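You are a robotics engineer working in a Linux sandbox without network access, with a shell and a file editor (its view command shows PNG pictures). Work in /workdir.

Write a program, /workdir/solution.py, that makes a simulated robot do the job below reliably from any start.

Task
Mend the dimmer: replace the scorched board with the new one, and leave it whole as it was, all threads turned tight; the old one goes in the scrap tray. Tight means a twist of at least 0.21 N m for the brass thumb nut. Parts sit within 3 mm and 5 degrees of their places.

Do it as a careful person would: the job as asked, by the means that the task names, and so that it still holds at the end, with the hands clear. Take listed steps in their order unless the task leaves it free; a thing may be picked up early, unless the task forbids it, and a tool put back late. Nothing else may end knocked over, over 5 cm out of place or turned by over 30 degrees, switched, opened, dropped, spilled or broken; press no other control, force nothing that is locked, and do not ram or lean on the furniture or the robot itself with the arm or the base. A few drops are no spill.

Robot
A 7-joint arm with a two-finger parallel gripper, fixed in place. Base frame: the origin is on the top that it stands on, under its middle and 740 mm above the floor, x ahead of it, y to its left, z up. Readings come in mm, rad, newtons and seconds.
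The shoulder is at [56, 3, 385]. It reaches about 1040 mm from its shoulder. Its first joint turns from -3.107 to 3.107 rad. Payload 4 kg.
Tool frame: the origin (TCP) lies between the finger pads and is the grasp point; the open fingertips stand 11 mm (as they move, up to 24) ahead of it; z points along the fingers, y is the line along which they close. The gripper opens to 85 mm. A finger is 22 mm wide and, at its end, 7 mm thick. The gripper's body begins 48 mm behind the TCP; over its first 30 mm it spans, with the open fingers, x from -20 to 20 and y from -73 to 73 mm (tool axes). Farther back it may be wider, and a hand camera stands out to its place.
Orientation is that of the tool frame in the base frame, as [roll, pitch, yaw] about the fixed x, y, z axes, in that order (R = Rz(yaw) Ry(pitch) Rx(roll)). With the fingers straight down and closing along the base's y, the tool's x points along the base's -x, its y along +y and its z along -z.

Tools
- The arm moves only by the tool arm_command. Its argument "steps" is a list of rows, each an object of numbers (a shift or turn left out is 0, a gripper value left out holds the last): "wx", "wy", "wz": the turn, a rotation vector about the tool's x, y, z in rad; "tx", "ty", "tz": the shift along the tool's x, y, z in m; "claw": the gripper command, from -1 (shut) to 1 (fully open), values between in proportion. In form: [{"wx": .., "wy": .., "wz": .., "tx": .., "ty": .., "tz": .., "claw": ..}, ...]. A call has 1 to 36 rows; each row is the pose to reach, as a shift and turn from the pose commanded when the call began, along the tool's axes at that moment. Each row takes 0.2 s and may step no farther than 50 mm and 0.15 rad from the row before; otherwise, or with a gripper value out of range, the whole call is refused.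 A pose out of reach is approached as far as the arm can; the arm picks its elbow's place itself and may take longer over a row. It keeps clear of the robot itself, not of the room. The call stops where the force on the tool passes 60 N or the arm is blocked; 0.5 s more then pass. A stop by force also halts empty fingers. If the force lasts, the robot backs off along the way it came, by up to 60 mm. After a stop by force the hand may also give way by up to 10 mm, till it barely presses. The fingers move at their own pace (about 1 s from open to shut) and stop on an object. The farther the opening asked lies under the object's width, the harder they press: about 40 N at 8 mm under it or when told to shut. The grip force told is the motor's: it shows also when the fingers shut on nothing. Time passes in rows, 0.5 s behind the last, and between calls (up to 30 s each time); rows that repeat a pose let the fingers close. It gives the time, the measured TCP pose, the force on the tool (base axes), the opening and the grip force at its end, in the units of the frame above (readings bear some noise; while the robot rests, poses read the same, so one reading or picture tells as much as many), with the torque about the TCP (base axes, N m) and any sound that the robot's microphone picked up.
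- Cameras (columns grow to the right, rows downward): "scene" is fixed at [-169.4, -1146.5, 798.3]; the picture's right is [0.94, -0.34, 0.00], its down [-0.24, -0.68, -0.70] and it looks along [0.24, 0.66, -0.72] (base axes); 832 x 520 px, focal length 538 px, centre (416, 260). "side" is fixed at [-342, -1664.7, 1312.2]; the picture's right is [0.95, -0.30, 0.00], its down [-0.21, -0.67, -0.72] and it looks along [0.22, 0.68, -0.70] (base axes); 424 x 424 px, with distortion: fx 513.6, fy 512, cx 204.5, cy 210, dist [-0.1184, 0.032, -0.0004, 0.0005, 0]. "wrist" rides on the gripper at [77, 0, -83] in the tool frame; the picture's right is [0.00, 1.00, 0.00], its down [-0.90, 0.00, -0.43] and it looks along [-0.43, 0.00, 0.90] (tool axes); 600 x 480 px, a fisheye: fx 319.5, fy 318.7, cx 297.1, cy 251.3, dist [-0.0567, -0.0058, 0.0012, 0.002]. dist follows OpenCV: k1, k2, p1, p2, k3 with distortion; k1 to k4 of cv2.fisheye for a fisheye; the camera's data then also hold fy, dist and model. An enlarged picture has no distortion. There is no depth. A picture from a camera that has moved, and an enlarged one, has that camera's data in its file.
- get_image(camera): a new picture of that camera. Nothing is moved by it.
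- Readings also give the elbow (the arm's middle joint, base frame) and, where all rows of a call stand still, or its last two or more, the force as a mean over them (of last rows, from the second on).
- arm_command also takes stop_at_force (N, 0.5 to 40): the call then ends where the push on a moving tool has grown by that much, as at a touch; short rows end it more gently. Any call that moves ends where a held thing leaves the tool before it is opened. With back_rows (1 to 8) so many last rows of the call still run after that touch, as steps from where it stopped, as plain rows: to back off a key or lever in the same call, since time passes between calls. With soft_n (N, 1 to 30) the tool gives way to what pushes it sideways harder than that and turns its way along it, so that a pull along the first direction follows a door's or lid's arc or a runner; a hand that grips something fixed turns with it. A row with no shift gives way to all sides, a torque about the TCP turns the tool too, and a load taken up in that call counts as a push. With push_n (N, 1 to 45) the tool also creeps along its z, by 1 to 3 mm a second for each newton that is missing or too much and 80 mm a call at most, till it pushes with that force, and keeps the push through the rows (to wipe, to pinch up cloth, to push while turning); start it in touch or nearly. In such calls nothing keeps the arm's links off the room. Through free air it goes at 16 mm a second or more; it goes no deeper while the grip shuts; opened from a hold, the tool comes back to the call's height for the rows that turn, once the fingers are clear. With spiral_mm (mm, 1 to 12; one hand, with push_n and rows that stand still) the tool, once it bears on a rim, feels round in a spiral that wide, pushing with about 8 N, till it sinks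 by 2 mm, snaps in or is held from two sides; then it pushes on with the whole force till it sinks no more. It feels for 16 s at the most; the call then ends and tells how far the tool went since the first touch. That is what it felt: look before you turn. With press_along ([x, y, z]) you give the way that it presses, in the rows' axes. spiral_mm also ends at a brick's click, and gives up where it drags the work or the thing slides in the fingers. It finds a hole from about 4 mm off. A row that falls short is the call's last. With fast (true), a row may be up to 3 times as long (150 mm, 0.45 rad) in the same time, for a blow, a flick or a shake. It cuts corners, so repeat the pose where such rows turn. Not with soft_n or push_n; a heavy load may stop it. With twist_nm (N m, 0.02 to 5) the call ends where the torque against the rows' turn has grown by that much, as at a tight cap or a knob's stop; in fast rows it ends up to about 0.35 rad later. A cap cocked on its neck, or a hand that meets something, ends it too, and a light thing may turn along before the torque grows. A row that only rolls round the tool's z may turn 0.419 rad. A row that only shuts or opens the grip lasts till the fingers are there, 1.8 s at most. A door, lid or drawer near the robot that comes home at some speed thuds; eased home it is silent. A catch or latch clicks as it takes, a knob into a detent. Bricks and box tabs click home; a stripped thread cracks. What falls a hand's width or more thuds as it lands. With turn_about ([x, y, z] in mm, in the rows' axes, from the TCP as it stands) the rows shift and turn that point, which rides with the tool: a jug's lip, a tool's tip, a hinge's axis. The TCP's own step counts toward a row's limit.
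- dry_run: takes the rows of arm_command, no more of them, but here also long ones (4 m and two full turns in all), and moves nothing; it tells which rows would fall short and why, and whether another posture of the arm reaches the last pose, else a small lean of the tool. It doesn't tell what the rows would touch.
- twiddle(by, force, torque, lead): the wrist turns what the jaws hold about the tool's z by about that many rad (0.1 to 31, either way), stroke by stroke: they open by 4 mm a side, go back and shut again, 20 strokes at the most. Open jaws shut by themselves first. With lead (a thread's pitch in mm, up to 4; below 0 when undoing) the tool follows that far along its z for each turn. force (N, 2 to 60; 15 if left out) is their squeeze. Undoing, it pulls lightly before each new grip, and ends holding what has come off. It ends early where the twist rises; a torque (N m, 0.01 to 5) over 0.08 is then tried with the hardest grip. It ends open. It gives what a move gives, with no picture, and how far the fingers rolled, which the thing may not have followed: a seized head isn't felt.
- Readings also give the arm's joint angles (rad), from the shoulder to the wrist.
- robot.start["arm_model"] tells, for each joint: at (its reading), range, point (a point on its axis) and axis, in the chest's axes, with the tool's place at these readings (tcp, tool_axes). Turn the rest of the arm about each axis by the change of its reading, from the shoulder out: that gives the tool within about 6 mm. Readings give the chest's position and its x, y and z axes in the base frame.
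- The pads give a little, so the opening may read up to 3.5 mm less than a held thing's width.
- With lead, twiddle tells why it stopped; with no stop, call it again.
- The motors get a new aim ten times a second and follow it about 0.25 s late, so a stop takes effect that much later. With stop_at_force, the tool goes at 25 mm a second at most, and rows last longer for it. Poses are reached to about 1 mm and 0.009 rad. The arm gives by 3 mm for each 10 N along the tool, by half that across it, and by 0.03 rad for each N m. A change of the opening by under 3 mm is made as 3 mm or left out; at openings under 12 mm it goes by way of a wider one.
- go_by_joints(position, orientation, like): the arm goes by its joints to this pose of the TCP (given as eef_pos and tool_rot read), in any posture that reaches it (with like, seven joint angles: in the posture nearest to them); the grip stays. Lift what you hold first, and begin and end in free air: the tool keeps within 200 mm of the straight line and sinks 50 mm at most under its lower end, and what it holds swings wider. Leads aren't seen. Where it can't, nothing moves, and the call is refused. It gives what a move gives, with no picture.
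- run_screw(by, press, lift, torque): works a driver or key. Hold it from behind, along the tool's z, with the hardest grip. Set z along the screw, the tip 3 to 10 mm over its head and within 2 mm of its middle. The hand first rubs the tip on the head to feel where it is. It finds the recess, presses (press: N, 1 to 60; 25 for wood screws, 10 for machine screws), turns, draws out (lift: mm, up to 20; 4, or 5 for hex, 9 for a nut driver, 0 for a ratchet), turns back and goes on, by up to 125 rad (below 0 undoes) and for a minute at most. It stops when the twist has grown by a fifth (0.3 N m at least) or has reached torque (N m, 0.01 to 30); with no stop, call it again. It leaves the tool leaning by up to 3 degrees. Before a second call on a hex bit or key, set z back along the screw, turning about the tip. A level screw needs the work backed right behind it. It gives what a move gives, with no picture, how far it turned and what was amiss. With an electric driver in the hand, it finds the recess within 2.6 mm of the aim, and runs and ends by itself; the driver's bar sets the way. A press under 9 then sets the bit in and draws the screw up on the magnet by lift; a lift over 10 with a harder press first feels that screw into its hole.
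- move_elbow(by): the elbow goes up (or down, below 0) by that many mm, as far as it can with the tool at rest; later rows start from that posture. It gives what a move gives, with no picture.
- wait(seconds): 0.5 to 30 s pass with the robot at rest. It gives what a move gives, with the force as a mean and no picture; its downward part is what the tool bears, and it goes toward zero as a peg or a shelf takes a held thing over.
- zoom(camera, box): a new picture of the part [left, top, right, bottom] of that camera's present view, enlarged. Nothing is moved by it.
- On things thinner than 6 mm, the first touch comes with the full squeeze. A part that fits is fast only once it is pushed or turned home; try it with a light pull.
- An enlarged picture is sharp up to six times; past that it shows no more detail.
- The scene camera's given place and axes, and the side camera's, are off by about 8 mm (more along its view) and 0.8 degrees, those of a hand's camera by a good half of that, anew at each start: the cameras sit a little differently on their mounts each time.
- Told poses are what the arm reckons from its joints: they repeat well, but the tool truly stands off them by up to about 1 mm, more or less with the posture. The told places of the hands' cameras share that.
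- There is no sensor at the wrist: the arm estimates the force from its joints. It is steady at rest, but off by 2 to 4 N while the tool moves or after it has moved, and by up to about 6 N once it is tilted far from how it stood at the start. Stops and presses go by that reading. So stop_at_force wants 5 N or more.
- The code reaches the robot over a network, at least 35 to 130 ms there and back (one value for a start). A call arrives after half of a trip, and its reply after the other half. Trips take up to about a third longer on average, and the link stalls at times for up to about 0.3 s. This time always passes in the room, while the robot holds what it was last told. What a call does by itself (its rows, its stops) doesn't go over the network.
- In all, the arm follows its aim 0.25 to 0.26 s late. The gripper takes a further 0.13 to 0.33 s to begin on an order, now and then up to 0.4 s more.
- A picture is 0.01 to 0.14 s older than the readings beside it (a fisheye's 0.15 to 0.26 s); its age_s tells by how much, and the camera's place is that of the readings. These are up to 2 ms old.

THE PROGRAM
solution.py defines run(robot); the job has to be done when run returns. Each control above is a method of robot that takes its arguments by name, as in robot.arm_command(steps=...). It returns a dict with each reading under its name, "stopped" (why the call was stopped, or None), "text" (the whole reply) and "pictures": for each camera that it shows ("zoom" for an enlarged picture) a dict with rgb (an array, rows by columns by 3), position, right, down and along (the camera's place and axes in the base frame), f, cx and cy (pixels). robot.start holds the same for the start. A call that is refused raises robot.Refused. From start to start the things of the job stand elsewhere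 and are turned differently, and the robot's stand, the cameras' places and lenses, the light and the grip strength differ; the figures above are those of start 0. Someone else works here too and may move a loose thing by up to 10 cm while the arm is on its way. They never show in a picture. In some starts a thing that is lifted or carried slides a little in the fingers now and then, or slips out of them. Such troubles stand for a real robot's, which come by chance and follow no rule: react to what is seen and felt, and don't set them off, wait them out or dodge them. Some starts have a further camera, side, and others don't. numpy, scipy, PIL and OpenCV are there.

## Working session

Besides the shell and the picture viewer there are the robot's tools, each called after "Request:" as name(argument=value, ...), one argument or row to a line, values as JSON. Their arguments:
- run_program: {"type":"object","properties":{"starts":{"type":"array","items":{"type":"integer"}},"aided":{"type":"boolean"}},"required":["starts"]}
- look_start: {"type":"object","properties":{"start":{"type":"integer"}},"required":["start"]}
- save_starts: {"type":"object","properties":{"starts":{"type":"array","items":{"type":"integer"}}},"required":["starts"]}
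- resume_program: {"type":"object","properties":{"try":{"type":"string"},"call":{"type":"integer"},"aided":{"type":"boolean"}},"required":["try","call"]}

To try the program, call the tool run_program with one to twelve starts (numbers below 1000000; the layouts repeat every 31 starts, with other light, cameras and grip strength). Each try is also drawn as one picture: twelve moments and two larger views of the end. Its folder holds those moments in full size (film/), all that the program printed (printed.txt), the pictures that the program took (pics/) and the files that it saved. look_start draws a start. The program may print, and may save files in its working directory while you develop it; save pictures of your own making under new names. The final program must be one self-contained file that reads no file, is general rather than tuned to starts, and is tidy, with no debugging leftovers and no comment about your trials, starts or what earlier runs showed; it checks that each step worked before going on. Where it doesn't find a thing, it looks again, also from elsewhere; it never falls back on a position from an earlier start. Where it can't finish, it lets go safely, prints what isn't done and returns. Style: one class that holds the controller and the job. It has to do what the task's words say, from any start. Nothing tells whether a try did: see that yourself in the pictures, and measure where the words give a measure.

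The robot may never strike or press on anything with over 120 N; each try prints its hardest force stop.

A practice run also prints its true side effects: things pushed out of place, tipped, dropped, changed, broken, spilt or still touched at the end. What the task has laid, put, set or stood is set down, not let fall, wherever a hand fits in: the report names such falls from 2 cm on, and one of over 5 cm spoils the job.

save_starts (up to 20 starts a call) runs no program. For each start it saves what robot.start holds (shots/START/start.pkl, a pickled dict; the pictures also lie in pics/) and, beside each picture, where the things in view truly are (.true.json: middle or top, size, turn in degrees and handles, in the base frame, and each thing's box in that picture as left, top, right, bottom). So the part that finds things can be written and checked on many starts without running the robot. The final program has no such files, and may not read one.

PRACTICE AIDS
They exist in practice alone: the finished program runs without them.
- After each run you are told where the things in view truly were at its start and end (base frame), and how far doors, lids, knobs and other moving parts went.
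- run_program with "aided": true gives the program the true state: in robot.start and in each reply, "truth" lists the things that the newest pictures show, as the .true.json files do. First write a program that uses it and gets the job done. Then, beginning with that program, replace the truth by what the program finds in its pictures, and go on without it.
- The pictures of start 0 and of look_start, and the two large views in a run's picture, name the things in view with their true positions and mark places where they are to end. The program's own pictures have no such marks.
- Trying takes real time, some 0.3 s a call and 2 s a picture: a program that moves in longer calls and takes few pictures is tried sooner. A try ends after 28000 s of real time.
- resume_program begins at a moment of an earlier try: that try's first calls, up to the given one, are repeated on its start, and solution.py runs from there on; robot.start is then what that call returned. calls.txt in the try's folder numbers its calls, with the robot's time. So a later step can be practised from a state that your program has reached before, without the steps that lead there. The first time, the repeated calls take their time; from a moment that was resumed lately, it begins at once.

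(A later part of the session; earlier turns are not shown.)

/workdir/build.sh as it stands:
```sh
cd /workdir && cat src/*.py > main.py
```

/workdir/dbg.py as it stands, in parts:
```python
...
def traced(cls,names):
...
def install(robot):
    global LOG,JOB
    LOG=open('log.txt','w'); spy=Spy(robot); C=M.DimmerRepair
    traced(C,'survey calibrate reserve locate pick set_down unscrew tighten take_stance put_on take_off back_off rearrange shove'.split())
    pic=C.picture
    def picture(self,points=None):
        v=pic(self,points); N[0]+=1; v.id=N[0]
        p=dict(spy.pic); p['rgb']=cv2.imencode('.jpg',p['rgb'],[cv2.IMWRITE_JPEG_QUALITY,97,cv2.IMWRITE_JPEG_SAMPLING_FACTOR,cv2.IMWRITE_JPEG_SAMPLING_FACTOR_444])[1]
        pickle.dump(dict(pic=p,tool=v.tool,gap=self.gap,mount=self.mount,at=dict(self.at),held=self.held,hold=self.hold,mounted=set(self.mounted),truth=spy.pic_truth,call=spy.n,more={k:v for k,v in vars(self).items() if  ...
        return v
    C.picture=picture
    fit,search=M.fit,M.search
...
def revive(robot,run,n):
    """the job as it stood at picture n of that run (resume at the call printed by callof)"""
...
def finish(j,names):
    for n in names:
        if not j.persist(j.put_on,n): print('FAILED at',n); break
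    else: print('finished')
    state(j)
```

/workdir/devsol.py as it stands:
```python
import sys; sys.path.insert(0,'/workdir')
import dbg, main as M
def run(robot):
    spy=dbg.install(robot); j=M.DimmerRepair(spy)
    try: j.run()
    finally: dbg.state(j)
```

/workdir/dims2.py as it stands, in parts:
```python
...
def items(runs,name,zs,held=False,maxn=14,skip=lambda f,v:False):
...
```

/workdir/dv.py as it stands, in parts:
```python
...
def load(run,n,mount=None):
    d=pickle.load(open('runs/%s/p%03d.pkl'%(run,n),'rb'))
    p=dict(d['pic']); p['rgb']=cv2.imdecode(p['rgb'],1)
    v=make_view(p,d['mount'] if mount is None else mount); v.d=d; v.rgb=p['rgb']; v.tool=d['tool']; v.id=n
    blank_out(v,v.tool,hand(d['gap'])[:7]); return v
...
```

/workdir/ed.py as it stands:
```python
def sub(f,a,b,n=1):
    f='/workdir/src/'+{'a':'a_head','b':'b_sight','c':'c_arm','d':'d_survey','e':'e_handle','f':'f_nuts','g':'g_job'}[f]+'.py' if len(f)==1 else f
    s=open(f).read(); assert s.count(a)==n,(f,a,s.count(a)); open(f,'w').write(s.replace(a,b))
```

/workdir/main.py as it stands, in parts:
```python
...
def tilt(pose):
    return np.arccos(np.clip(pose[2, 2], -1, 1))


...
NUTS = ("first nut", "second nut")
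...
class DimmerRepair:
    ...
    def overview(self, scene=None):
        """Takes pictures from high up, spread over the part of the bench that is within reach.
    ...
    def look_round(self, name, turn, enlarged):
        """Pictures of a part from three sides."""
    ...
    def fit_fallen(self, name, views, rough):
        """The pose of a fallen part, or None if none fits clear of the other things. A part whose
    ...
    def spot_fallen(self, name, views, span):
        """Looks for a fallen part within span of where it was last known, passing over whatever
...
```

View /workdir/v/a.png

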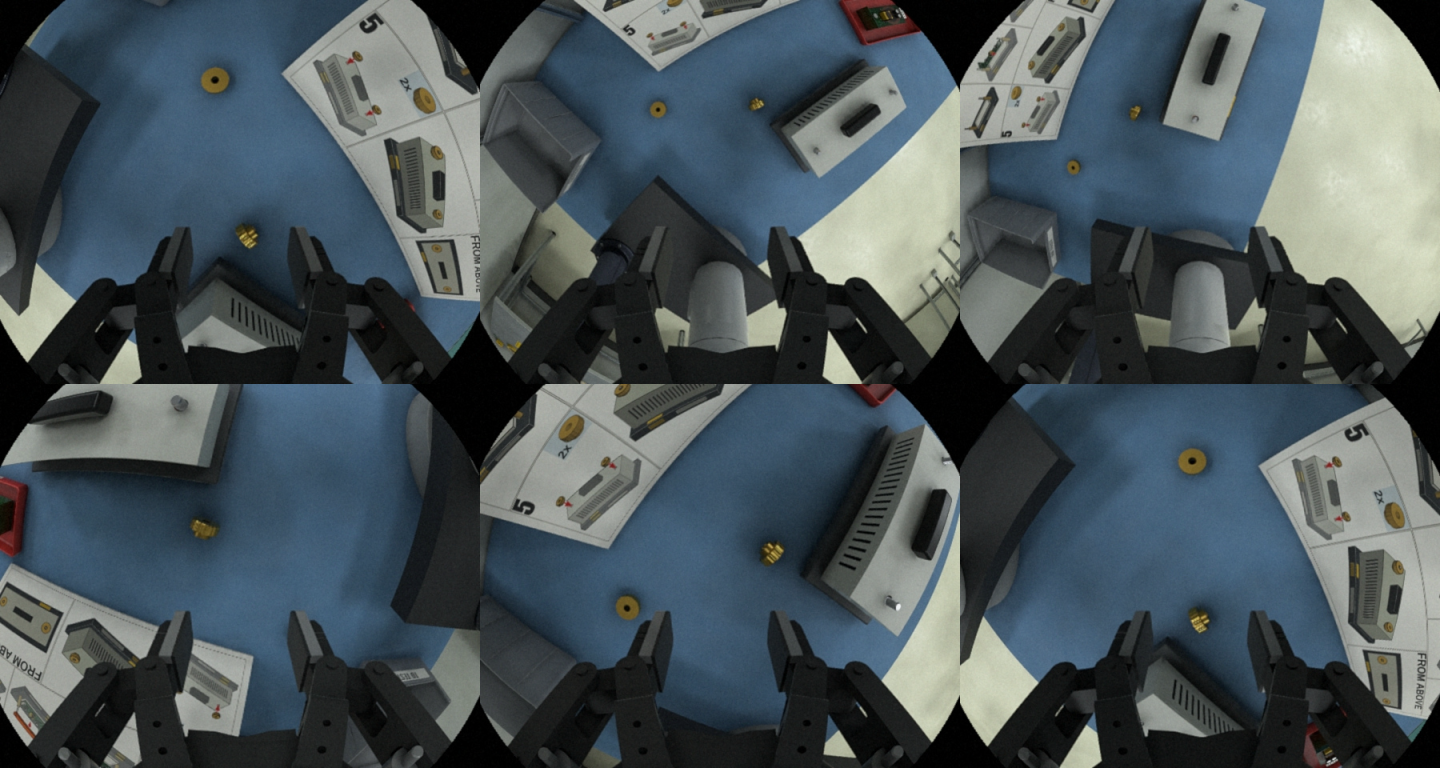

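```bash
cd /workdir; cat > fq.py <<'E'
import glob,re,pickle,numpy as np,itertools,sys
R={}
for f in sorted(glob.glob('runs/0[3-9]*/log.txt')):
    if int(f[5:8])<int(sys.argv[1]): continue
    L=[re.match(r'\[ *\d+\]  fit p(\d+) nut  q ([\d.]+) n (\d+) \[([^\]]*)\]',l) for l in open(f)]
    L=[(int(m[1]),float(m[2]),np.array(m[4].split(),float)) for m in L if m]
    for pid,g in itertools.groupby(L,lambda x:x[0]):
        g=list(g)
        if len(g)<112: continue
        d=pickle.load(open(f.replace('log.txt','p%03d.pkl'%pid),'rb'))
        T=[t for t in d['truth'] or [] if 'nut' in t['name']]
        zoom=d['pic'].get('model')!='fisheye'
        for k in range(0,len(g),112):
            b=max(g[k:k+112][1::2],key=lambda x:x[1])
            near=min([np.hypot(*(np.array(t['centre'][:2])-b[2][:2])) for t in T],default=999)
            R.setdefault(('zoom' if zoom else 'wide','true' if near<15 else 'other'),[]).append(b[1])
for k,v in sorted(R.items()): print(k,len(v),np.sort(v).round(2).tolist()[:14],'...',np.sort(v).round(2).tolist()[-8:])
E
python fq.py 39
```

```text
('wide', 'other') 38 [0.33, 0.33, 0.34, 0.35, 0.35, 0.36, 0.38, 0.38, 0.4, 0.41, 0.41, 0.43, 0.43, 0.45] ... [0.52, 0.53, 0.54, 0.55, 0.56, 0.56, 0.59, 0.66]
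('wide', 'true') 50 [0.48, 0.55, 0.62, 0.63, 0.63, 0.63, 0.64, 0.66, 0.67, 0.7, 0.71, 0.71, 0.71, 0.71] ... [0.88, 0.88, 0.89, 0.92, 0.92, 0.93, 0.93, 0.93]
('zoom', 'other') 4 [0.52, 0.54, 0.57, 0.6] ... [0.52, 0.54, 0.57, 0.6]
('zoom', 'true') 36 [0.69, 0.7, 0.71, 0.75, 0.82, 0.83, 0.83, 0.85, 0.86, 0.87, 0.87, 0.87, 0.88, 0.89] ... [0.97, 0.97, 0.98, 0.98, 0.98, 0.98, 0.98, 0.98]
```

```bash
cd /workdir; python - <<'E'
from ed import sub
sub('d','''    def fit_fallen(self, name, views, rough):
''','''    def fit_fallen(self, name, views, rough, least=0.55):
''')
sub('d','''        poses, merits, least = [], [], 0.68 if name in NUTS else 0.55
''','''        poses, merits = [], []
''')
sub('d','''        """Looks for a fallen part within span of where it was last known, passing over whatever
        only has its colour. Returns its pose or None."""
''','''        """Yields the poses that may be a fallen part's, within span of where it was last known,
        passing over whatever only has its colour."""
''')
sub('d','''            if pose is not None:
                return pose
        return None

    def locate_fallen(self, name):
''','''            if pose is not None:
                yield pose

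    def verify_fallen(self, name, rough, turn):
        """Looks closely at what may be a fallen part; notes its pose and tells whether it is."""
        last, pose, self.at[name] = self.at[name], None, rough
        with suppress(RuntimeError):
            views = self.look_round(name, turn, name in NUTS)
            pose = self.fit_fallen(name, views, rough, 0.65 if name in NUTS else 0.55)
        self.at[name] = last if pose is None else pose
        return pose is not None

    def locate_fallen(self, name):
''')
sub('d','''            views = self.overview() if span > 150 else self.look_round(name, turn, False)
            pose = self.spot_fallen(name, views, span)
            if pose is not None:
                self.at[name] = pose
                pose = self.fit_fallen(name, self.look_round(name, -turn, name in NUTS), pose)
            if pose is not None:
                self.at[name] = pose
                if tilt(pose) < 0.01 and abs(pose[2, 3]) < 1:
                    self.fallen.discard(name)
                return
''','''            with suppress(RuntimeError):
                views = self.overview() if span > 150 else self.look_round(name, turn, False)
                candidates = self.spot_fallen(name, views, span)
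                if any(self.verify_fallen(name, rough, -turn) for rough in candidates):
                    if tilt(self.at[name]) < 0.01 and abs(self.at[name][2, 3]) < 1:
                        self.fallen.discard(name)
                    return
''')
E
sh build.sh; awk 'length>100{print FILENAME": "FNR}' main.py; grep -n "def verify_fallen" -A28 main.py; python - <<'E'
import pickle
for n in (80,81,82):
    d=pickle.load(open('/workdir/runs/057_start173/p%03d.pkl'%n,'rb')); print(n,d['call'],d['held'],d['more']['fallen'])
E
```

```text
1262:    def verify_fallen(self, name, rough, turn):
1263-        """Looks closely at what may be a fallen part; notes its pose and tells whether it is."""
1264-        last, pose, self.at[name] = self.at[name], None, rough
1265-        with suppress(RuntimeError):
1266-            views = self.look_round(name, turn, name in NUTS)
1267-            pose = self.fit_fallen(name, views, rough, 0.65 if name in NUTS else 0.55)
1268-        self.at[name] = last if pose is None else pose
1269-        return pose is not None
1270-
1271-    def locate_fallen(self, name):
1272-        """Finds a part that has fallen, in whatever attitude it lies and on whatever."""
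1273-        for turn, span in ((0.3, 150), (0, 650), (-0.3, 150)):
1274-            with suppress(RuntimeError):
1275-                views = self.overview() if span > 150 else self.look_round(name, turn, False)
1276-                candidates = self.spot_fallen(name, views, span)
1277-                if any(self.verify_fallen(name, rough, -turn) for rough in candidates):
1278-                    if tilt(self.at[name]) < 0.01 and abs(self.at[name][2, 3]) < 1:
1279-                        self.fallen.discard(name)
1280-                    return
1281-        raise RuntimeError(f"the fallen {name} was not found")
1282-
1283-    # -------------------------------------------------------------------------------- planning
1284-
1285-    def free_spots(self, name):
1286-        """Level poses on clear mat for a part to wait at, the roomiest and handiest first. A nut
1287-        can roll, so it is kept well away from the bench's edge and from tall things."""
1288-        length, width, height = size(name)
1289-        claimed = np.zeros_like(self.ground)
1290-        for points in (points for other, points in self.claims.items() if other != name):
80 390 None {'first nut'}
81 393 None {'first nut'}
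82 396 None {'first nut'}
```

```bash
cd /workdir; cat > solution.py <<'E'
import sys; sys.path.insert(0,'/workdir')
import dbg, numpy as np, main as M
def run(robot):
    j=dbg.revive(robot,'057_start173',80); dbg.traced(M.DimmerRepair,['verify_fallen'])
    dbg.finish(j,['first nut'])
E
```

```text
(no output)
```

Request:
resume_program(
  try="057_start173",
  call=390,
  aided=true,
)

```text
start 173: the program ran to its end; ended at 1102 s after 160 calls; force stops 0; side effects: none; picture: runs/058_start173/film.png
truly, at the start (base frame, mm): dimmer chassis middle [436.0, 77.0, 57.0], turned -3.0 degrees; new board middle [207.0, 166.0, 24.0], turned 131.0 degrees; vented cover middle [436.0, 77.0, 72.0], turned -3.0 degrees; brass thumb nut middle [342.0, 82.0, 103.0], turned -3.0 degrees; brass thumb nut middle [530.0, 72.0, 103.0], turned -3.0 degrees; scrap top [703.0, 174.0, 4.0], turned -14.0 degrees; leaflet middle [462.0, 406.0, 133.0], turned -11.0 degrees; scrap tray middle [703.0, 174.0, 13.0], turned -14.0 degrees
truly, at the end (base frame, mm): dimmer chassis middle [435.0, 77.0, 57.0], turned -3.0 degrees; new board middle [435.0, 77.0, 54.0], turned -3.0 degrees; vented cover middle [436.0, 76.0, 72.0], turned -3.0 degrees; brass thumb nut middle [341.0, 82.0, 103.0], turned 166.0 degrees; brass thumb nut middle [189.0, 298.0, 8.0], turned -106.0 degrees; scorched board middle [705.0, 173.0, 28.0], turned -14.0 degrees; scrap top [703.0, 174.0, 4.0], turned -14.0 degrees; leaflet middle [462.0, 406.0, 133.0], turned -11.0 degrees; scrap tray middle [703.0, 174.0, 13.0], turned -14.0 degrees
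Trouble: the first nut is not between the fingers.
Trouble: the fingers missed the first nut.
finished
```

```bash
cd /workdir; grep -E "!!|planned|lowered|verify|put_on|shove|search|locate|pick" runs/058_start173/log.txt | cut -c1-130 | head -40; grep -B9 "fingers missed" runs/058_start173/log.txt | grep -v "miss \[" | head -9 | cut -c1-150
```

```text
[ 554] put_on first nut
[ 554] locate first nut
[ 594] verify_fallen first nut [323.59 194.98  14.3  -13.05] -0.3
[ 657] planned first nut kind 1 cost 0.0 tilt 90 -> 104
[ 657] pick first nut
[ 679] planned first nut kind 1 cost 0.0 tilt 90 -> 104
[ 682] !! set_down raised the first nut is not between the fingers
[ 682] !! put_on raised the first nut is not between the fingers
[ 684] put_on first nut
[ 684] locate first nut
[ 734] verify_fallen first nut [284.6  199.15  -0.   -67.23] -0.3
[ 791] pick first nut
[ 808] !! pick raised the fingers missed the first nut
[ 808] !! put_on raised the fingers missed the first nut
[ 811] put_on first nut
[ 811] locate first nut
[ 814]  search [17] 5 140 score 0.81 [356.48 172.     0.   -77.8 ] was [284.48 199.     0.   -77.8 ] 0.1s
[ 818] pick first nut
[ 830] locate cover
[ 860] lowered first nut 10 True gap -0.5 [ 342.35   81.12  103.   -152.9 ]
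[ 805]  fit p015 nut  q 0.93 n 74 [284.48 199.     0.   -77.8 ] change [-0.04 -0.1  -0.    0.    0.    0.03]
[ 806]   #61 arm_com 1  t 922.8 [283.9, 199.4, 55.1] F [-0.6, -0.3, 2.9] gap 50.2 0.0 q [ 0.73  0.8   0.    2.35  0.41 -0.01 -0.4 ] 
[ 807]   #62 arm_com 6 {'stop_at_force': 10} t 924.7 [284.0, 199.3, 27.0] F [-1.2, -0.8, 1.7] gap 50.2 0.1 q [ 0.76  0.89  0.05  2.34  0.41 -0.1  -0.4
[ 808]   #63 arm_com 1  t 925.5 [283.9, 199.3, 26.9] F [-1.3, -0.8, 1.7] gap 50.2 0.1 q [ 0.76  0.89  0.05  2.34  0.41 -0.1  -0.4 ] 
[ 808]   #64 arm_com 1  t 927.1 [283.9, 199.3, 26.9] F [-1.3, -0.7, 1.7] gap 0.0 27.5 q [ 0.76  0.89  0.05  2.34  0.41 -0.1  -0.4 ] 
[ 808] !! pick raised the fingers missed the first nut
[ 808] !! put_on raised the fingers missed the first nut
```

```bash
cd /workdir; for r in 058_start173 057_start173; do awk '/tilt 90 -> 104/{p=1} p&&/put_on raised/{exit} p' runs/$r/log.txt | grep -v "miss \[" | tail -8 | cut -c1-330; echo; done
```

```text
[ 675]   #30 arm_com 1  t 804.0 [320.7, 183.9, 30.5] F [-1.7, 0.0, 0.6] gap 50.5 0.1 q [ 0.61  0.87  0.    2.28  0.37 -0.02  0.4 ] 
[ 676]   #31 arm_com 1  t 805.7 [321.1, 184.3, 30.7] F [-0.4, -1.8, 1.5] gap 28.7 33.5 q [ 0.61  0.87  0.    2.28  0.36 -0.02  0.4 ] 
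[ 678]  fit p008 nut HELD q 0.88 n 61 [324.13 195.4   14.98 -11.4 ] change [ 0.05  0.34 -0.84  1.15  0.04  0.  ]
[ 678]  fit p008 nut HELD q 0.88 n 61 [324.13 195.4   14.98 -11.4 ] change [ 0.05  0.34 -0.84  1.15  0.04  0.  ]
[ 678] set_down chassis
[ 679] planned first nut kind 1 cost 0.0 tilt 90 -> 104
[ 682]   #34 arm_com 13  t 810.3 [267.5, 185.3, 88.7] F [0.8, -0.5, 1.3] gap 0.0 15.9 q [ 0.28  0.74 -0.36  2.38  0.7   0.12  0.85] ['stopped in row 10: the held thing left the tool; the commanded pose is now the measured one']
[ 682] !! set_down raised the first nut is not between the fingers

[1550]   #455 arm_com 1  t 923.0 [320.8, 184.7, 30.8] F [0.1, 0.6, 1.5] gap 50.5 0.0 q [ 0.61  0.87 -0.01  2.28 -0.15 -0.01  0.91] 
[1551]   #456 arm_com 1  t 924.6 [320.8, 184.7, 30.9] F [0.0, 1.1, 1.9] gap 28.7 33.7 q [ 0.61  0.87 -0.01  2.28 -0.15 -0.01  0.91] 
[1554]  fit p100 nut HELD q 0.86 n 62 [323.99 195.38  14.78 -11.64] change [ 0.07  0.47 -0.8   1.1   0.02  0.  ]
[1554]  fit p100 nut HELD q 0.86 n 62 [323.99 195.38  14.78 -11.64] change [ 0.07  0.47 -0.8   1.1   0.02  0.  ]
[1554] set_down chassis
[1554] planned first nut kind 1 cost 0.0 tilt 90 -> 104
[1557]   #459 arm_com 13  t 929.5 [265.9, 186.5, 89.0] F [-1.0, 0.2, 0.5] gap 0.0 20.5 q [ 0.33  0.72 -0.29  2.39  0.24  0.09  1.34] ['stopped in row 10: the held thing left the tool; the commanded pose is now the measured one']
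[1557] !! set_down raised the first nut is not between the fingers
```

```bash
cd /workdir; cp main.py old059.py; cp devsol.py solution.py; sed -i "s/rearrange shove'/rearrange shove verify_fallen'/" dbg.py
```

```text
(no output)
```

Request:
run_program(
  starts=[182,183,184,185,186,187,188,189,190,191,192,193],
  aided=true,
)

```text
start 182: the program ran to its end; ended at 1045 s after 558 calls; force stops 0; side effects: none; picture: runs/059_start182/film.png
truly, at the start (base frame, mm): dimmer chassis middle [643.0, 9.0, 57.0], turned 17.0 degrees; new board middle [360.0, 32.0, 24.0], turned 23.0 degrees; vented cover middle [643.0, 9.0, 72.0], turned 17.0 degrees; brass thumb nut middle [553.0, -19.0, 103.0], turned 17.0 degrees; brass thumb nut middle [732.0, 37.0, 103.0], turned 17.0 degrees; scrap top [765.0, 180.0, 4.0], turned -2.0 degrees; scrap tray middle [765.0, 180.0, 13.0], turned -2.0 degrees
truly, at the end (base frame, mm): dimmer chassis middle [643.0, 9.0, 57.0], turned 17.0 degrees; new board middle [643.0, 10.0, 54.0], turned 18.0 degrees; vented cover middle [643.0, 9.0, 72.0], turned 17.0 degrees; brass thumb nut middle [553.0, -19.0, 103.0], turned 124.0 degrees; brass thumb nut middle [732.0, 37.0, 103.0], turned 87.0 degrees; scorched board middle [752.0, 181.0, 28.0], turned -2.0 degrees; scrap top [765.0, 180.0, 4.0], turned -2.0 degrees; scrap tray middle [765.0, 180.0, 13.0], turned -2.0 degrees; leaflet middle [559.0, 419.0, 133.0], turned 16.0 degrees
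The dimmer is mended.

start 183: the program ran to its end; ended at 1089 s after 548 calls; force stops 0; side effects: none; picture: runs/059_start183/film.png
truly, at the start (base frame, mm): dimmer chassis middle [33.0, 614.0, 57.0], turned -82.0 degrees; new board middle [211.0, 539.0, 24.0], turned -82.0 degrees; vented cover middle [33.0, 614.0, 72.0], turned -82.0 degrees; brass thumb nut middle [20.0, 707.0, 103.0], turned -82.0 degrees; brass thumb nut middle [47.0, 521.0, 103.0], turned -82.0 degrees; scrap top [213.0, 282.0, 4.0], turned 109.0 degrees; leaflet middle [459.0, 339.0, 133.0], turned -88.0 degrees; scrap tray middle [213.0, 282.0, 13.0], turned 109.0 degrees
truly, at the end (base frame, mm): dimmer chassis middle [33.0, 614.0, 57.0], turned -82.0 degrees; new board middle [34.0, 614.0, 54.0], turned -82.0 degrees; vented cover middle [33.0, 614.0, 72.0], turned -82.0 degrees; brass thumb nut middle [20.0, 707.0, 103.0], turned 69.0 degrees; brass thumb nut middle [47.0, 521.0, 103.0], turned -109.0 degrees; scorched board middle [212.0, 284.0, 28.0], turned -71.0 degrees; scrap top [213.0, 282.0, 4.0], turned 109.0 degrees; scrap tray middle [213.0, 282.0, 13.0], turned 109.0 degrees
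The dimmer is mended.

start 184: the program ran to its end; ended at 1110 s after 578 calls; force stops 0; side effects: none; picture: runs/059_start184/film.png
truly, at the start (base frame, mm): dimmer chassis middle [381.0, -481.0, 57.0], turned 136.0 degrees; new board middle [292.0, -621.0, 24.0], turned 168.0 degrees; vented cover middle [381.0, -481.0, 72.0], turned 136.0 degrees; brass thumb nut middle [449.0, -547.0, 103.0], turned 136.0 degrees; brass thumb nut middle [314.0, -415.0, 103.0], turned 136.0 degrees; scrap top [93.0, -281.0, 4.0], turned -123.0 degrees; leaflet middle [-54.0, -584.0, 133.0], turned 133.0 degrees; scrap tray middle [93.0, -281.0, 13.0], turned -123.0 degrees
truly, at the end (base frame, mm): dimmer chassis middle [381.0, -481.0, 57.0], turned 136.0 degrees; new board middle [381.0, -481.0, 54.0], turned 136.0 degrees; vented cover middle [380.0, -481.0, 72.0], turned 135.0 degrees; brass thumb nut middle [448.0, -547.0, 103.0], turned 141.0 degrees; brass thumb nut middle [314.0, -415.0, 103.0], turned 53.0 degrees; scorched board middle [93.0, -282.0, 28.0], turned 57.0 degrees; scrap top [93.0, -281.0, 4.0], turned -123.0 degrees; scrap tray middle [93.0, -281.0, 13.0], turned -123.0 degrees; leaflet middle [-54.0, -584.0, 133.0], turned 133.0 degrees
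The dimmer is mended.

start 185: the program ran to its end; ended at 1018 s after 571 calls; force stops 0; side effects: none; picture: runs/059_start185/film.png
truly, at the start (base frame, mm): dimmer chassis middle [452.0, 8.0, 57.0], turned 11.0 degrees; new board middle [243.0, 21.0, 24.0], turned 66.0 degrees; vented cover middle [452.0, 8.0, 72.0], turned 11.0 degrees; brass thumb nut middle [360.0, -11.0, 103.0], turned 11.0 degrees; brass thumb nut middle [544.0, 26.0, 103.0], turned 11.0 degrees; scrap top [720.0, 42.0, 4.0], turned -20.0 degrees; leaflet middle [598.0, 316.0, 133.0], turned 4.0 degrees
truly, at the end (base frame, mm): dimmer chassis middle [452.0, 8.0, 57.0], turned 11.0 degrees; new board middle [452.0, 8.0, 54.0], turned 11.0 degrees; vented cover middle [452.0, 8.0, 72.0], turned 11.0 degrees; brass thumb nut middle [360.0, -11.0, 103.0], turned -10.0 degrees; brass thumb nut middle [544.0, 26.0, 103.0], turned 45.0 degrees; scorched board middle [722.0, 41.0, 28.0], turned -20.0 degrees; scrap top [720.0, 42.0, 4.0], turned -20.0 degrees; scrap tray middle [720.0, 42.0, 13.0], turned -20.0 degrees; leaflet middle [598.0, 316.0, 133.0], turned 4.0 degrees
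The dimmer is mended.

start 186: the program ran to its end; ended at 948 s after 537 calls; force stops 0; side effects: none; picture: runs/059_start186/film.png
truly, at the start (base frame, mm): dimmer chassis middle [43.0, -326.0, 57.0], turned -61.0 degrees; new board middle [237.0, -263.0, 24.0], turned -89.0 degrees; vented cover middle [43.0, -326.0, 72.0], turned -61.0 degrees; brass thumb nut middle [-3.0, -244.0, 103.0], turned -61.0 degrees; brass thumb nut middle [89.0, -408.0, 103.0], turned -61.0 degrees; scrap top [160.0, -775.0, 4.0], turned -101.0 degrees; leaflet middle [403.0, -512.0, 133.0], turned -84.0 degrees
truly, at the end (base frame, mm): dimmer chassis middle [43.0, -325.0, 57.0], turned -61.0 degrees; new board middle [43.0, -326.0, 54.0], turned -61.0 degrees; vented cover middle [44.0, -325.0, 72.0], turned -61.0 degrees; brass thumb nut middle [-2.0, -243.0, 103.0], turned -31.0 degrees; brass thumb nut middle [89.0, -408.0, 103.0], turned 49.0 degrees; scorched board middle [159.0, -775.0, 28.0], turned -101.0 degrees; scrap top [160.0, -775.0, 4.0], turned -101.0 degrees; leaflet middle [403.0, -512.0, 133.0], turned -84.0 degrees; scrap tray middle [160.0, -775.0, 13.0], turned -101.0 degrees
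The dimmer is mended.

start 187: the program ran to its end; ended at 1057 s after 547 calls; force stops 0; side effects: none; picture: runs/059_start187/film.png
truly, at the start (base frame, mm): dimmer chassis middle [406.0, -481.0, 57.0], turned 146.0 degrees; new board middle [168.0, -467.0, 24.0], turned -14.0 degrees; vented cover middle [406.0, -481.0, 72.0], turned 146.0 degrees; brass thumb nut middle [484.0, -533.0, 103.0], turned 146.0 degrees; brass thumb nut middle [328.0, -429.0, 103.0], turned 146.0 degrees; scrap top [14.0, -279.0, 4.0], turned 153.0 degrees
truly, at the end (base frame, mm): dimmer chassis middle [406.0, -481.0, 57.0], turned 146.0 degrees; new board middle [406.0, -482.0, 54.0], turned 146.0 degrees; vented cover middle [406.0, -481.0, 72.0], turned 146.0 degrees; brass thumb nut middle [484.0, -533.0, 103.0], turned -112.0 degrees; brass thumb nut middle [328.0, -429.0, 103.0], turned -76.0 degrees; scorched board middle [14.0, -280.0, 28.0], turned -27.0 degrees; scrap top [14.0, -279.0, 4.0], turned 153.0 degrees; scrap tray middle [14.0, -279.0, 13.0], turned 153.0 degrees; leaflet middle [-63.0, -611.0, 133.0], turned 134.0 degrees
The dimmer is mended.

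start 188: the program ran to its end; ended at 1010 s after 553 calls; force stops 0; side effects: none; picture: runs/059_start188/film.png
truly, at the start (base frame, mm): dimmer chassis middle [448.0, 469.0, 57.0], turned -147.0 degrees; new board middle [551.0, 330.0, 24.0], turned -128.0 degrees; vented cover middle [448.0, 469.0, 72.0], turned -147.0 degrees; brass thumb nut middle [527.0, 521.0, 103.0], turned -147.0 degrees; brass thumb nut middle [370.0, 418.0, 103.0], turned -147.0 degrees; scrap top [323.0, 147.0, 4.0], turned 25.0 degrees; scrap tray middle [323.0, 147.0, 13.0], turned 25.0 degrees; leaflet middle [503.0, 29.0, 133.0], turned -132.0 degrees
truly, at the end (base frame, mm): dimmer chassis middle [449.0, 469.0, 57.0], turned -147.0 degrees; new board middle [448.0, 469.0, 54.0], turned -147.0 degrees; vented cover middle [449.0, 470.0, 72.0], turned -147.0 degrees; brass thumb nut middle [527.0, 521.0, 103.0], turned -19.0 degrees; brass thumb nut middle [370.0, 418.0, 103.0], turned -23.0 degrees; scorched board middle [324.0, 148.0, 28.0], turned -155.0 degrees; scrap top [323.0, 147.0, 4.0], turned 25.0 degrees; scrap tray middle [323.0, 147.0, 13.0], turned 25.0 degrees; leaflet middle [503.0, 29.0, 133.0], turned -132.0 degrees
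The dimmer is mended.

start 189: the program ran to its end; ended at 1188 s after 631 calls; force stops 0; side effects: none; picture: runs/059_start189/film.png
truly, at the start (base frame, mm): dimmer chassis middle [383.0, -17.0, 57.0], turned -9.0 degrees; new board middle [204.0, 160.0, 24.0], turned 14.0 degrees; vented cover middle [383.0, -17.0, 72.0], turned -9.0 degrees; brass thumb nut middle [290.0, -2.0, 103.0], turned -9.0 degrees; brass thumb nut middle [476.0, -31.0, 103.0], turned -9.0 degrees; scrap top [666.0, -34.0, 4.0], turned 4.0 degrees; scrap tray middle [666.0, -34.0, 13.0], turned 4.0 degrees
truly, at the end (base frame, mm): dimmer chassis middle [383.0, -17.0, 57.0], turned -9.0 degrees; new board middle [383.0, -17.0, 54.0], turned -9.0 degrees; vented cover middle [383.0, -17.0, 72.0], turned -9.0 degrees; brass thumb nut middle [290.0, -3.0, 103.0], turned -169.0 degrees; brass thumb nut middle [476.0, -31.0, 103.0], turned -50.0 degrees; scorched board middle [668.0, -35.0, 28.0], turned 4.0 degrees; scrap top [666.0, -34.0, 4.0], turned 4.0 degrees; scrap tray middle [666.0, -34.0, 13.0], turned 4.0 degrees; leaflet middle [437.0, 352.0, 133.0], turned 8.0 degrees
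The dimmer is mended.

start 190: the program ran to its end; ended at 974 s after 538 calls; force stops 0; side effects: none; picture: runs/059_start190/film.png
truly, at the start (base frame, mm): dimmer chassis middle [398.0, 60.0, 57.0], turned -29.0 degrees; new board middle [182.0, 117.0, 24.0], turned -93.0 degrees; vented cover middle [398.0, 60.0, 72.0], turned -29.0 degrees; brass thumb nut middle [316.0, 106.0, 103.0], turned -29.0 degrees; brass thumb nut middle [480.0, 14.0, 103.0], turned -29.0 degrees; scrap top [735.0, 123.0, 4.0], turned -6.0 degrees; leaflet middle [371.0, 397.0, 133.0], turned -9.0 degrees
truly, at the end (base frame, mm): dimmer chassis middle [397.0, 59.0, 57.0], turned -30.0 degrees; new board middle [396.0, 59.0, 54.0], turned -30.0 degrees; vented cover middle [396.0, 59.0, 72.0], turned -30.0 degrees; brass thumb nut middle [315.0, 106.0, 103.0], turned -83.0 degrees; brass thumb nut middle [478.0, 12.0, 103.0], turned 24.0 degrees; scorched board middle [736.0, 123.0, 28.0], turned -6.0 degrees; scrap top [735.0, 123.0, 4.0], turned -6.0 degrees; scrap tray middle [735.0, 123.0, 13.0], turned -6.0 degrees; leaflet middle [371.0, 397.0, 133.0], turned -9.0 degrees
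The dimmer is mended.

start 191: the program ran to its end; ended at 1007 s after 547 calls; force stops 0; side effects: none; picture: runs/059_start191/film.png
truly, at the start (base frame, mm): dimmer chassis middle [449.0, 78.0, 57.0], turned -54.0 degrees; new board middle [264.0, 70.0, 24.0], turned -79.0 degrees; vented cover middle [449.0, 78.0, 72.0], turned -54.0 degrees; brass thumb nut middle [394.0, 154.0, 103.0], turned -54.0 degrees; brass thumb nut middle [504.0, 2.0, 103.0], turned -54.0 degrees; scrap top [706.0, 120.0, 4.0], turned 8.0 degrees; leaflet middle [467.0, 442.0, 133.0], turned -3.0 degrees
truly, at the end (base frame, mm): dimmer chassis middle [449.0, 77.0, 57.0], turned -55.0 degrees; new board middle [449.0, 78.0, 54.0], turned -55.0 degrees; vented cover middle [449.0, 78.0, 72.0], turned -55.0 degrees; brass thumb nut middle [394.0, 154.0, 103.0], turned -106.0 degrees; brass thumb nut middle [503.0, 1.0, 103.0], turned -112.0 degrees; scorched board middle [707.0, 120.0, 28.0], turned 8.0 degrees; scrap top [706.0, 120.0, 4.0], turned 8.0 degrees; scrap tray middle [706.0, 120.0, 13.0], turned 8.0 degrees
The dimmer is mended.

start 192: the program ran to its end; ended at 1025 s after 556 calls; force stops 0; side effects: none; picture: runs/059_start192/film.png
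truly, at the start (base frame, mm): dimmer chassis middle [464.0, 76.0, 57.0], turned -45.0 degrees; new board middle [211.0, 64.0, 24.0], turned 86.0 degrees; vented cover middle [464.0, 76.0, 72.0], turned -45.0 degrees; brass thumb nut middle [396.0, 141.0, 103.0], turned -45.0 degrees; brass thumb nut middle [531.0, 10.0, 103.0], turned -45.0 degrees; scrap top [767.0, 110.0, 4.0], turned -25.0 degrees
truly, at the end (base frame, mm): dimmer chassis middle [463.0, 75.0, 57.0], turned -44.0 degrees; new board middle [463.0, 75.0, 54.0], turned -44.0 degrees; vented cover middle [464.0, 75.0, 72.0], turned -44.0 degrees; brass thumb nut middle [396.0, 141.0, 103.0], turned 1.0 degrees; brass thumb nut middle [530.0, 10.0, 103.0], turned 84.0 degrees; scorched board middle [767.0, 110.0, 28.0], turned -25.0 degrees; scrap top [767.0, 110.0, 4.0], turned -25.0 degrees; scrap tray middle [767.0, 110.0, 13.0], turned -25.0 degrees; leaflet middle [541.0, 445.0, 133.0], turned 7.0 degrees
The dimmer is mended.

start 193: the program ran to its end; ended at 1265 s after 606 calls; force stops 0; side effects: none; picture: runs/059_start193/film.png
truly, at the start (base frame, mm): dimmer chassis middle [133.0, -655.0, 57.0], turned 75.0 degrees; new board middle [-41.0, -676.0, 24.0], turned 125.0 degrees; vented cover middle [133.0, -655.0, 72.0], turned 75.0 degrees; brass thumb nut middle [108.0, -746.0, 103.0], turned 75.0 degrees; brass thumb nut middle [157.0, -564.0, 103.0], turned 75.0 degrees; scrap top [92.0, -249.0, 4.0], turned -85.0 degrees; scrap tray middle [92.0, -249.0, 13.0], turned -85.0 degrees
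truly, at the end (base frame, mm): dimmer chassis middle [132.0, -655.0, 57.0], turned 75.0 degrees; new board middle [132.0, -656.0, 54.0], turned 75.0 degrees; vented cover middle [132.0, -656.0, 72.0], turned 75.0 degrees; brass thumb nut middle [108.0, -746.0, 103.0], turned -166.0 degrees; brass thumb nut middle [157.0, -564.0, 103.0], turned -12.0 degrees; scorched board middle [92.0, -250.0, 28.0], turned 95.0 degrees; scrap top [92.0, -249.0, 4.0], turned -85.0 degrees; scrap tray middle [92.0, -249.0, 13.0], turned -85.0 degrees; leaflet middle [-244.0, -450.0, 133.0], turned 96.0 degrees
Trouble: the cover does not show where it should.
The dimmer is mended.
```

```bash
cd /workdir && sh build.sh; cmp main.py old059.py && cp main.py solution.py && wc -l solution.py && python -c "import ast;ast.parse(open('solution.py').read())" && grep -nE "^import|^from|open\(|truth|imwrite|np\.save|pickle" solution.py
```

```text
1754 solution.py
8:from contextlib import suppress
9:from functools import lru_cache, partial
10:from itertools import groupby, product
11:from types import SimpleNamespace
13:import cv2
14:import numpy as np
15:from numpy.linalg import inv, norm
16:from scipy.optimize import least_squares
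17:from scipy.spatial.transform import Rotation
```

```bash
cd /workdir && sed -n 1,140p main.py
```

```text
"""Mends the dimmer: swaps its scorched board for the new one and closes it again.

Lengths are in mm and angles in rad. A pose is a 4 x 4 matrix, in the base frame unless told
otherwise. Every part is modelled as a few upright solids; the same model serves to find it by
its colours, to measure it by its edges and to keep the hand clear of it.
"""

from contextlib import suppress
from functools import lru_cache, partial
from itertools import groupby, product
from types import SimpleNamespace

import cv2
import numpy as np
from numpy.linalg import inv, norm
from scipy.optimize import least_squares
from scipy.spatial.transform import Rotation


# ---------------------------------------------------------------------------------- geometry

TWELFTHS = np.arange(12) * np.pi / 6


def frame(shift=(0, 0, 0), turn=(0, 0, 0)):
    """The pose with that shift and that turn, given as a rotation vector."""
    pose = np.eye(4)
    pose[:3, :3] = Rotation.from_rotvec(turn).as_matrix()
    pose[:3, 3] = shift
    return pose


def flat(x=0, y=0, z=0, yaw=0):
    """A level pose."""
    return frame((x, y, z), (0, 0, yaw))


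def downward(yaw, lean=0):
    """The tool with its fingers down, its camera toward yaw and its fingertips leant that way."""
    return flat(yaw=yaw) @ frame(turn=(np.pi, 0, 0)) @ frame(turn=(0, lean, 0))


def rolled(degrees, y=0, z=0):
    return frame((0, y, z), (np.radians(degrees), 0, 0))


def raised(pose, height):
    return flat(z=height) @ pose


def nudged(pose, change):
    return pose @ frame(change[:3], change[3:])


def change_between(start, end):
    """The shift and turn, in the axes of start, that nudge it to end."""
    step = inv(start) @ end
    return np.r_[step[:3, 3], Rotation.from_matrix(step[:3, :3]).as_rotvec()]


def euler(pose, axes):
    return Rotation.from_matrix(pose[:3, :3]).as_euler(axes)


def distance(one, other):
    return norm(one[:3, 3] - other[:3, 3])


def heading(pose):
    return np.arctan2(pose[1, 0], pose[0, 0])


def tilt(pose):
    return np.arccos(np.clip(pose[2, 2], -1, 1))


def slant(tool):
    """How far the fingers are from pointing straight down."""
    return np.pi - tilt(tool)


def spun_level(pose):
    """The pose turned about its own z till its x is level."""
    return pose @ flat(yaw=np.arctan2(-pose[2, 0], pose[2, 1]))


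def backed(tool, length):
    """The tool drawn back that far, as nearly upward as the plane of its finger pads allows."""
    way = np.array([0, 0, 1]) - tool[:3, 1] * tool[2, 1]
    return flat(*length * way / norm(way)) @ tool


def wrap(angle):
    return (angle + np.pi) % (2 * np.pi) - np.pi


def carry(pose, points):
    """Points given in the frame of the pose, in the frame that the pose is given in."""
    return np.asarray(points, float) @ pose[:3, :3].T + pose[:3, 3]


def lattice(*axes):
    """The grid of all points with their coordinates out of the axes."""
    return np.stack(np.meshgrid(*axes, indexing="ij"), -1)


def solid(x, y, bottom, top, length, width=None, colours=(), sharp=True):
    """An upright box or, with no width, a cylinder; with no height, a mere marking. Only the
    edges of sharp solids are measured by."""
    return SimpleNamespace(x=x, y=y, bottom=bottom, top=top, length=length, width=width or length,
                           round=width is None, colours=colours, sharp=sharp)


def walls(bottom, top, length, width, thickness, **options):
    x, y = (length - thickness) / 2, (width - thickness) / 2
    return [*[solid(side * x, 0, bottom, top, thickness, width, **options) for side in (-1, 1)],
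            *[solid(0, side * y, bottom, top, length, thickness, **options) for side in (-1, 1)]]


def outline(body, z, spacing, grow=0):
    """Points round a solid at the height z, each followed by its tangent."""
    half = np.array([body.length, body.width]) / 2 + grow
    if body.round:
        angles = np.linspace(0, 2 * np.pi, max(12, int(6.3 * half[0] / spacing)), endpoint=False)
        outward = np.c_[np.cos(angles), np.sin(angles)]
        points, along = outward * half, outward[:, ::-1] * (-1, 1)
    else:
        corners = half * np.array([(1, -1), (1, 1), (-1, 1), (-1, -1), (1, -1)])
        points, along = np.empty((0, 2)), np.empty((0, 2))
        for start, side in zip(corners, np.diff(corners, axis=0)):
            count = int(norm(side) / spacing)
            shares = (np.arange(count) + 1)[:, None] / (count + 1)
            points = np.r_[points, start + shares * side]
            along = np.r_[along, np.tile(side / norm(side), (count, 1))]
    level = np.zeros(len(points))
    return np.c_[points + (body.x, body.y), level + z, along, level]


def rims(body, spacing, grow=0, stretch=0):
    """Points round a solid's bottom and top, moved outward by grow and apart by stretch."""
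```

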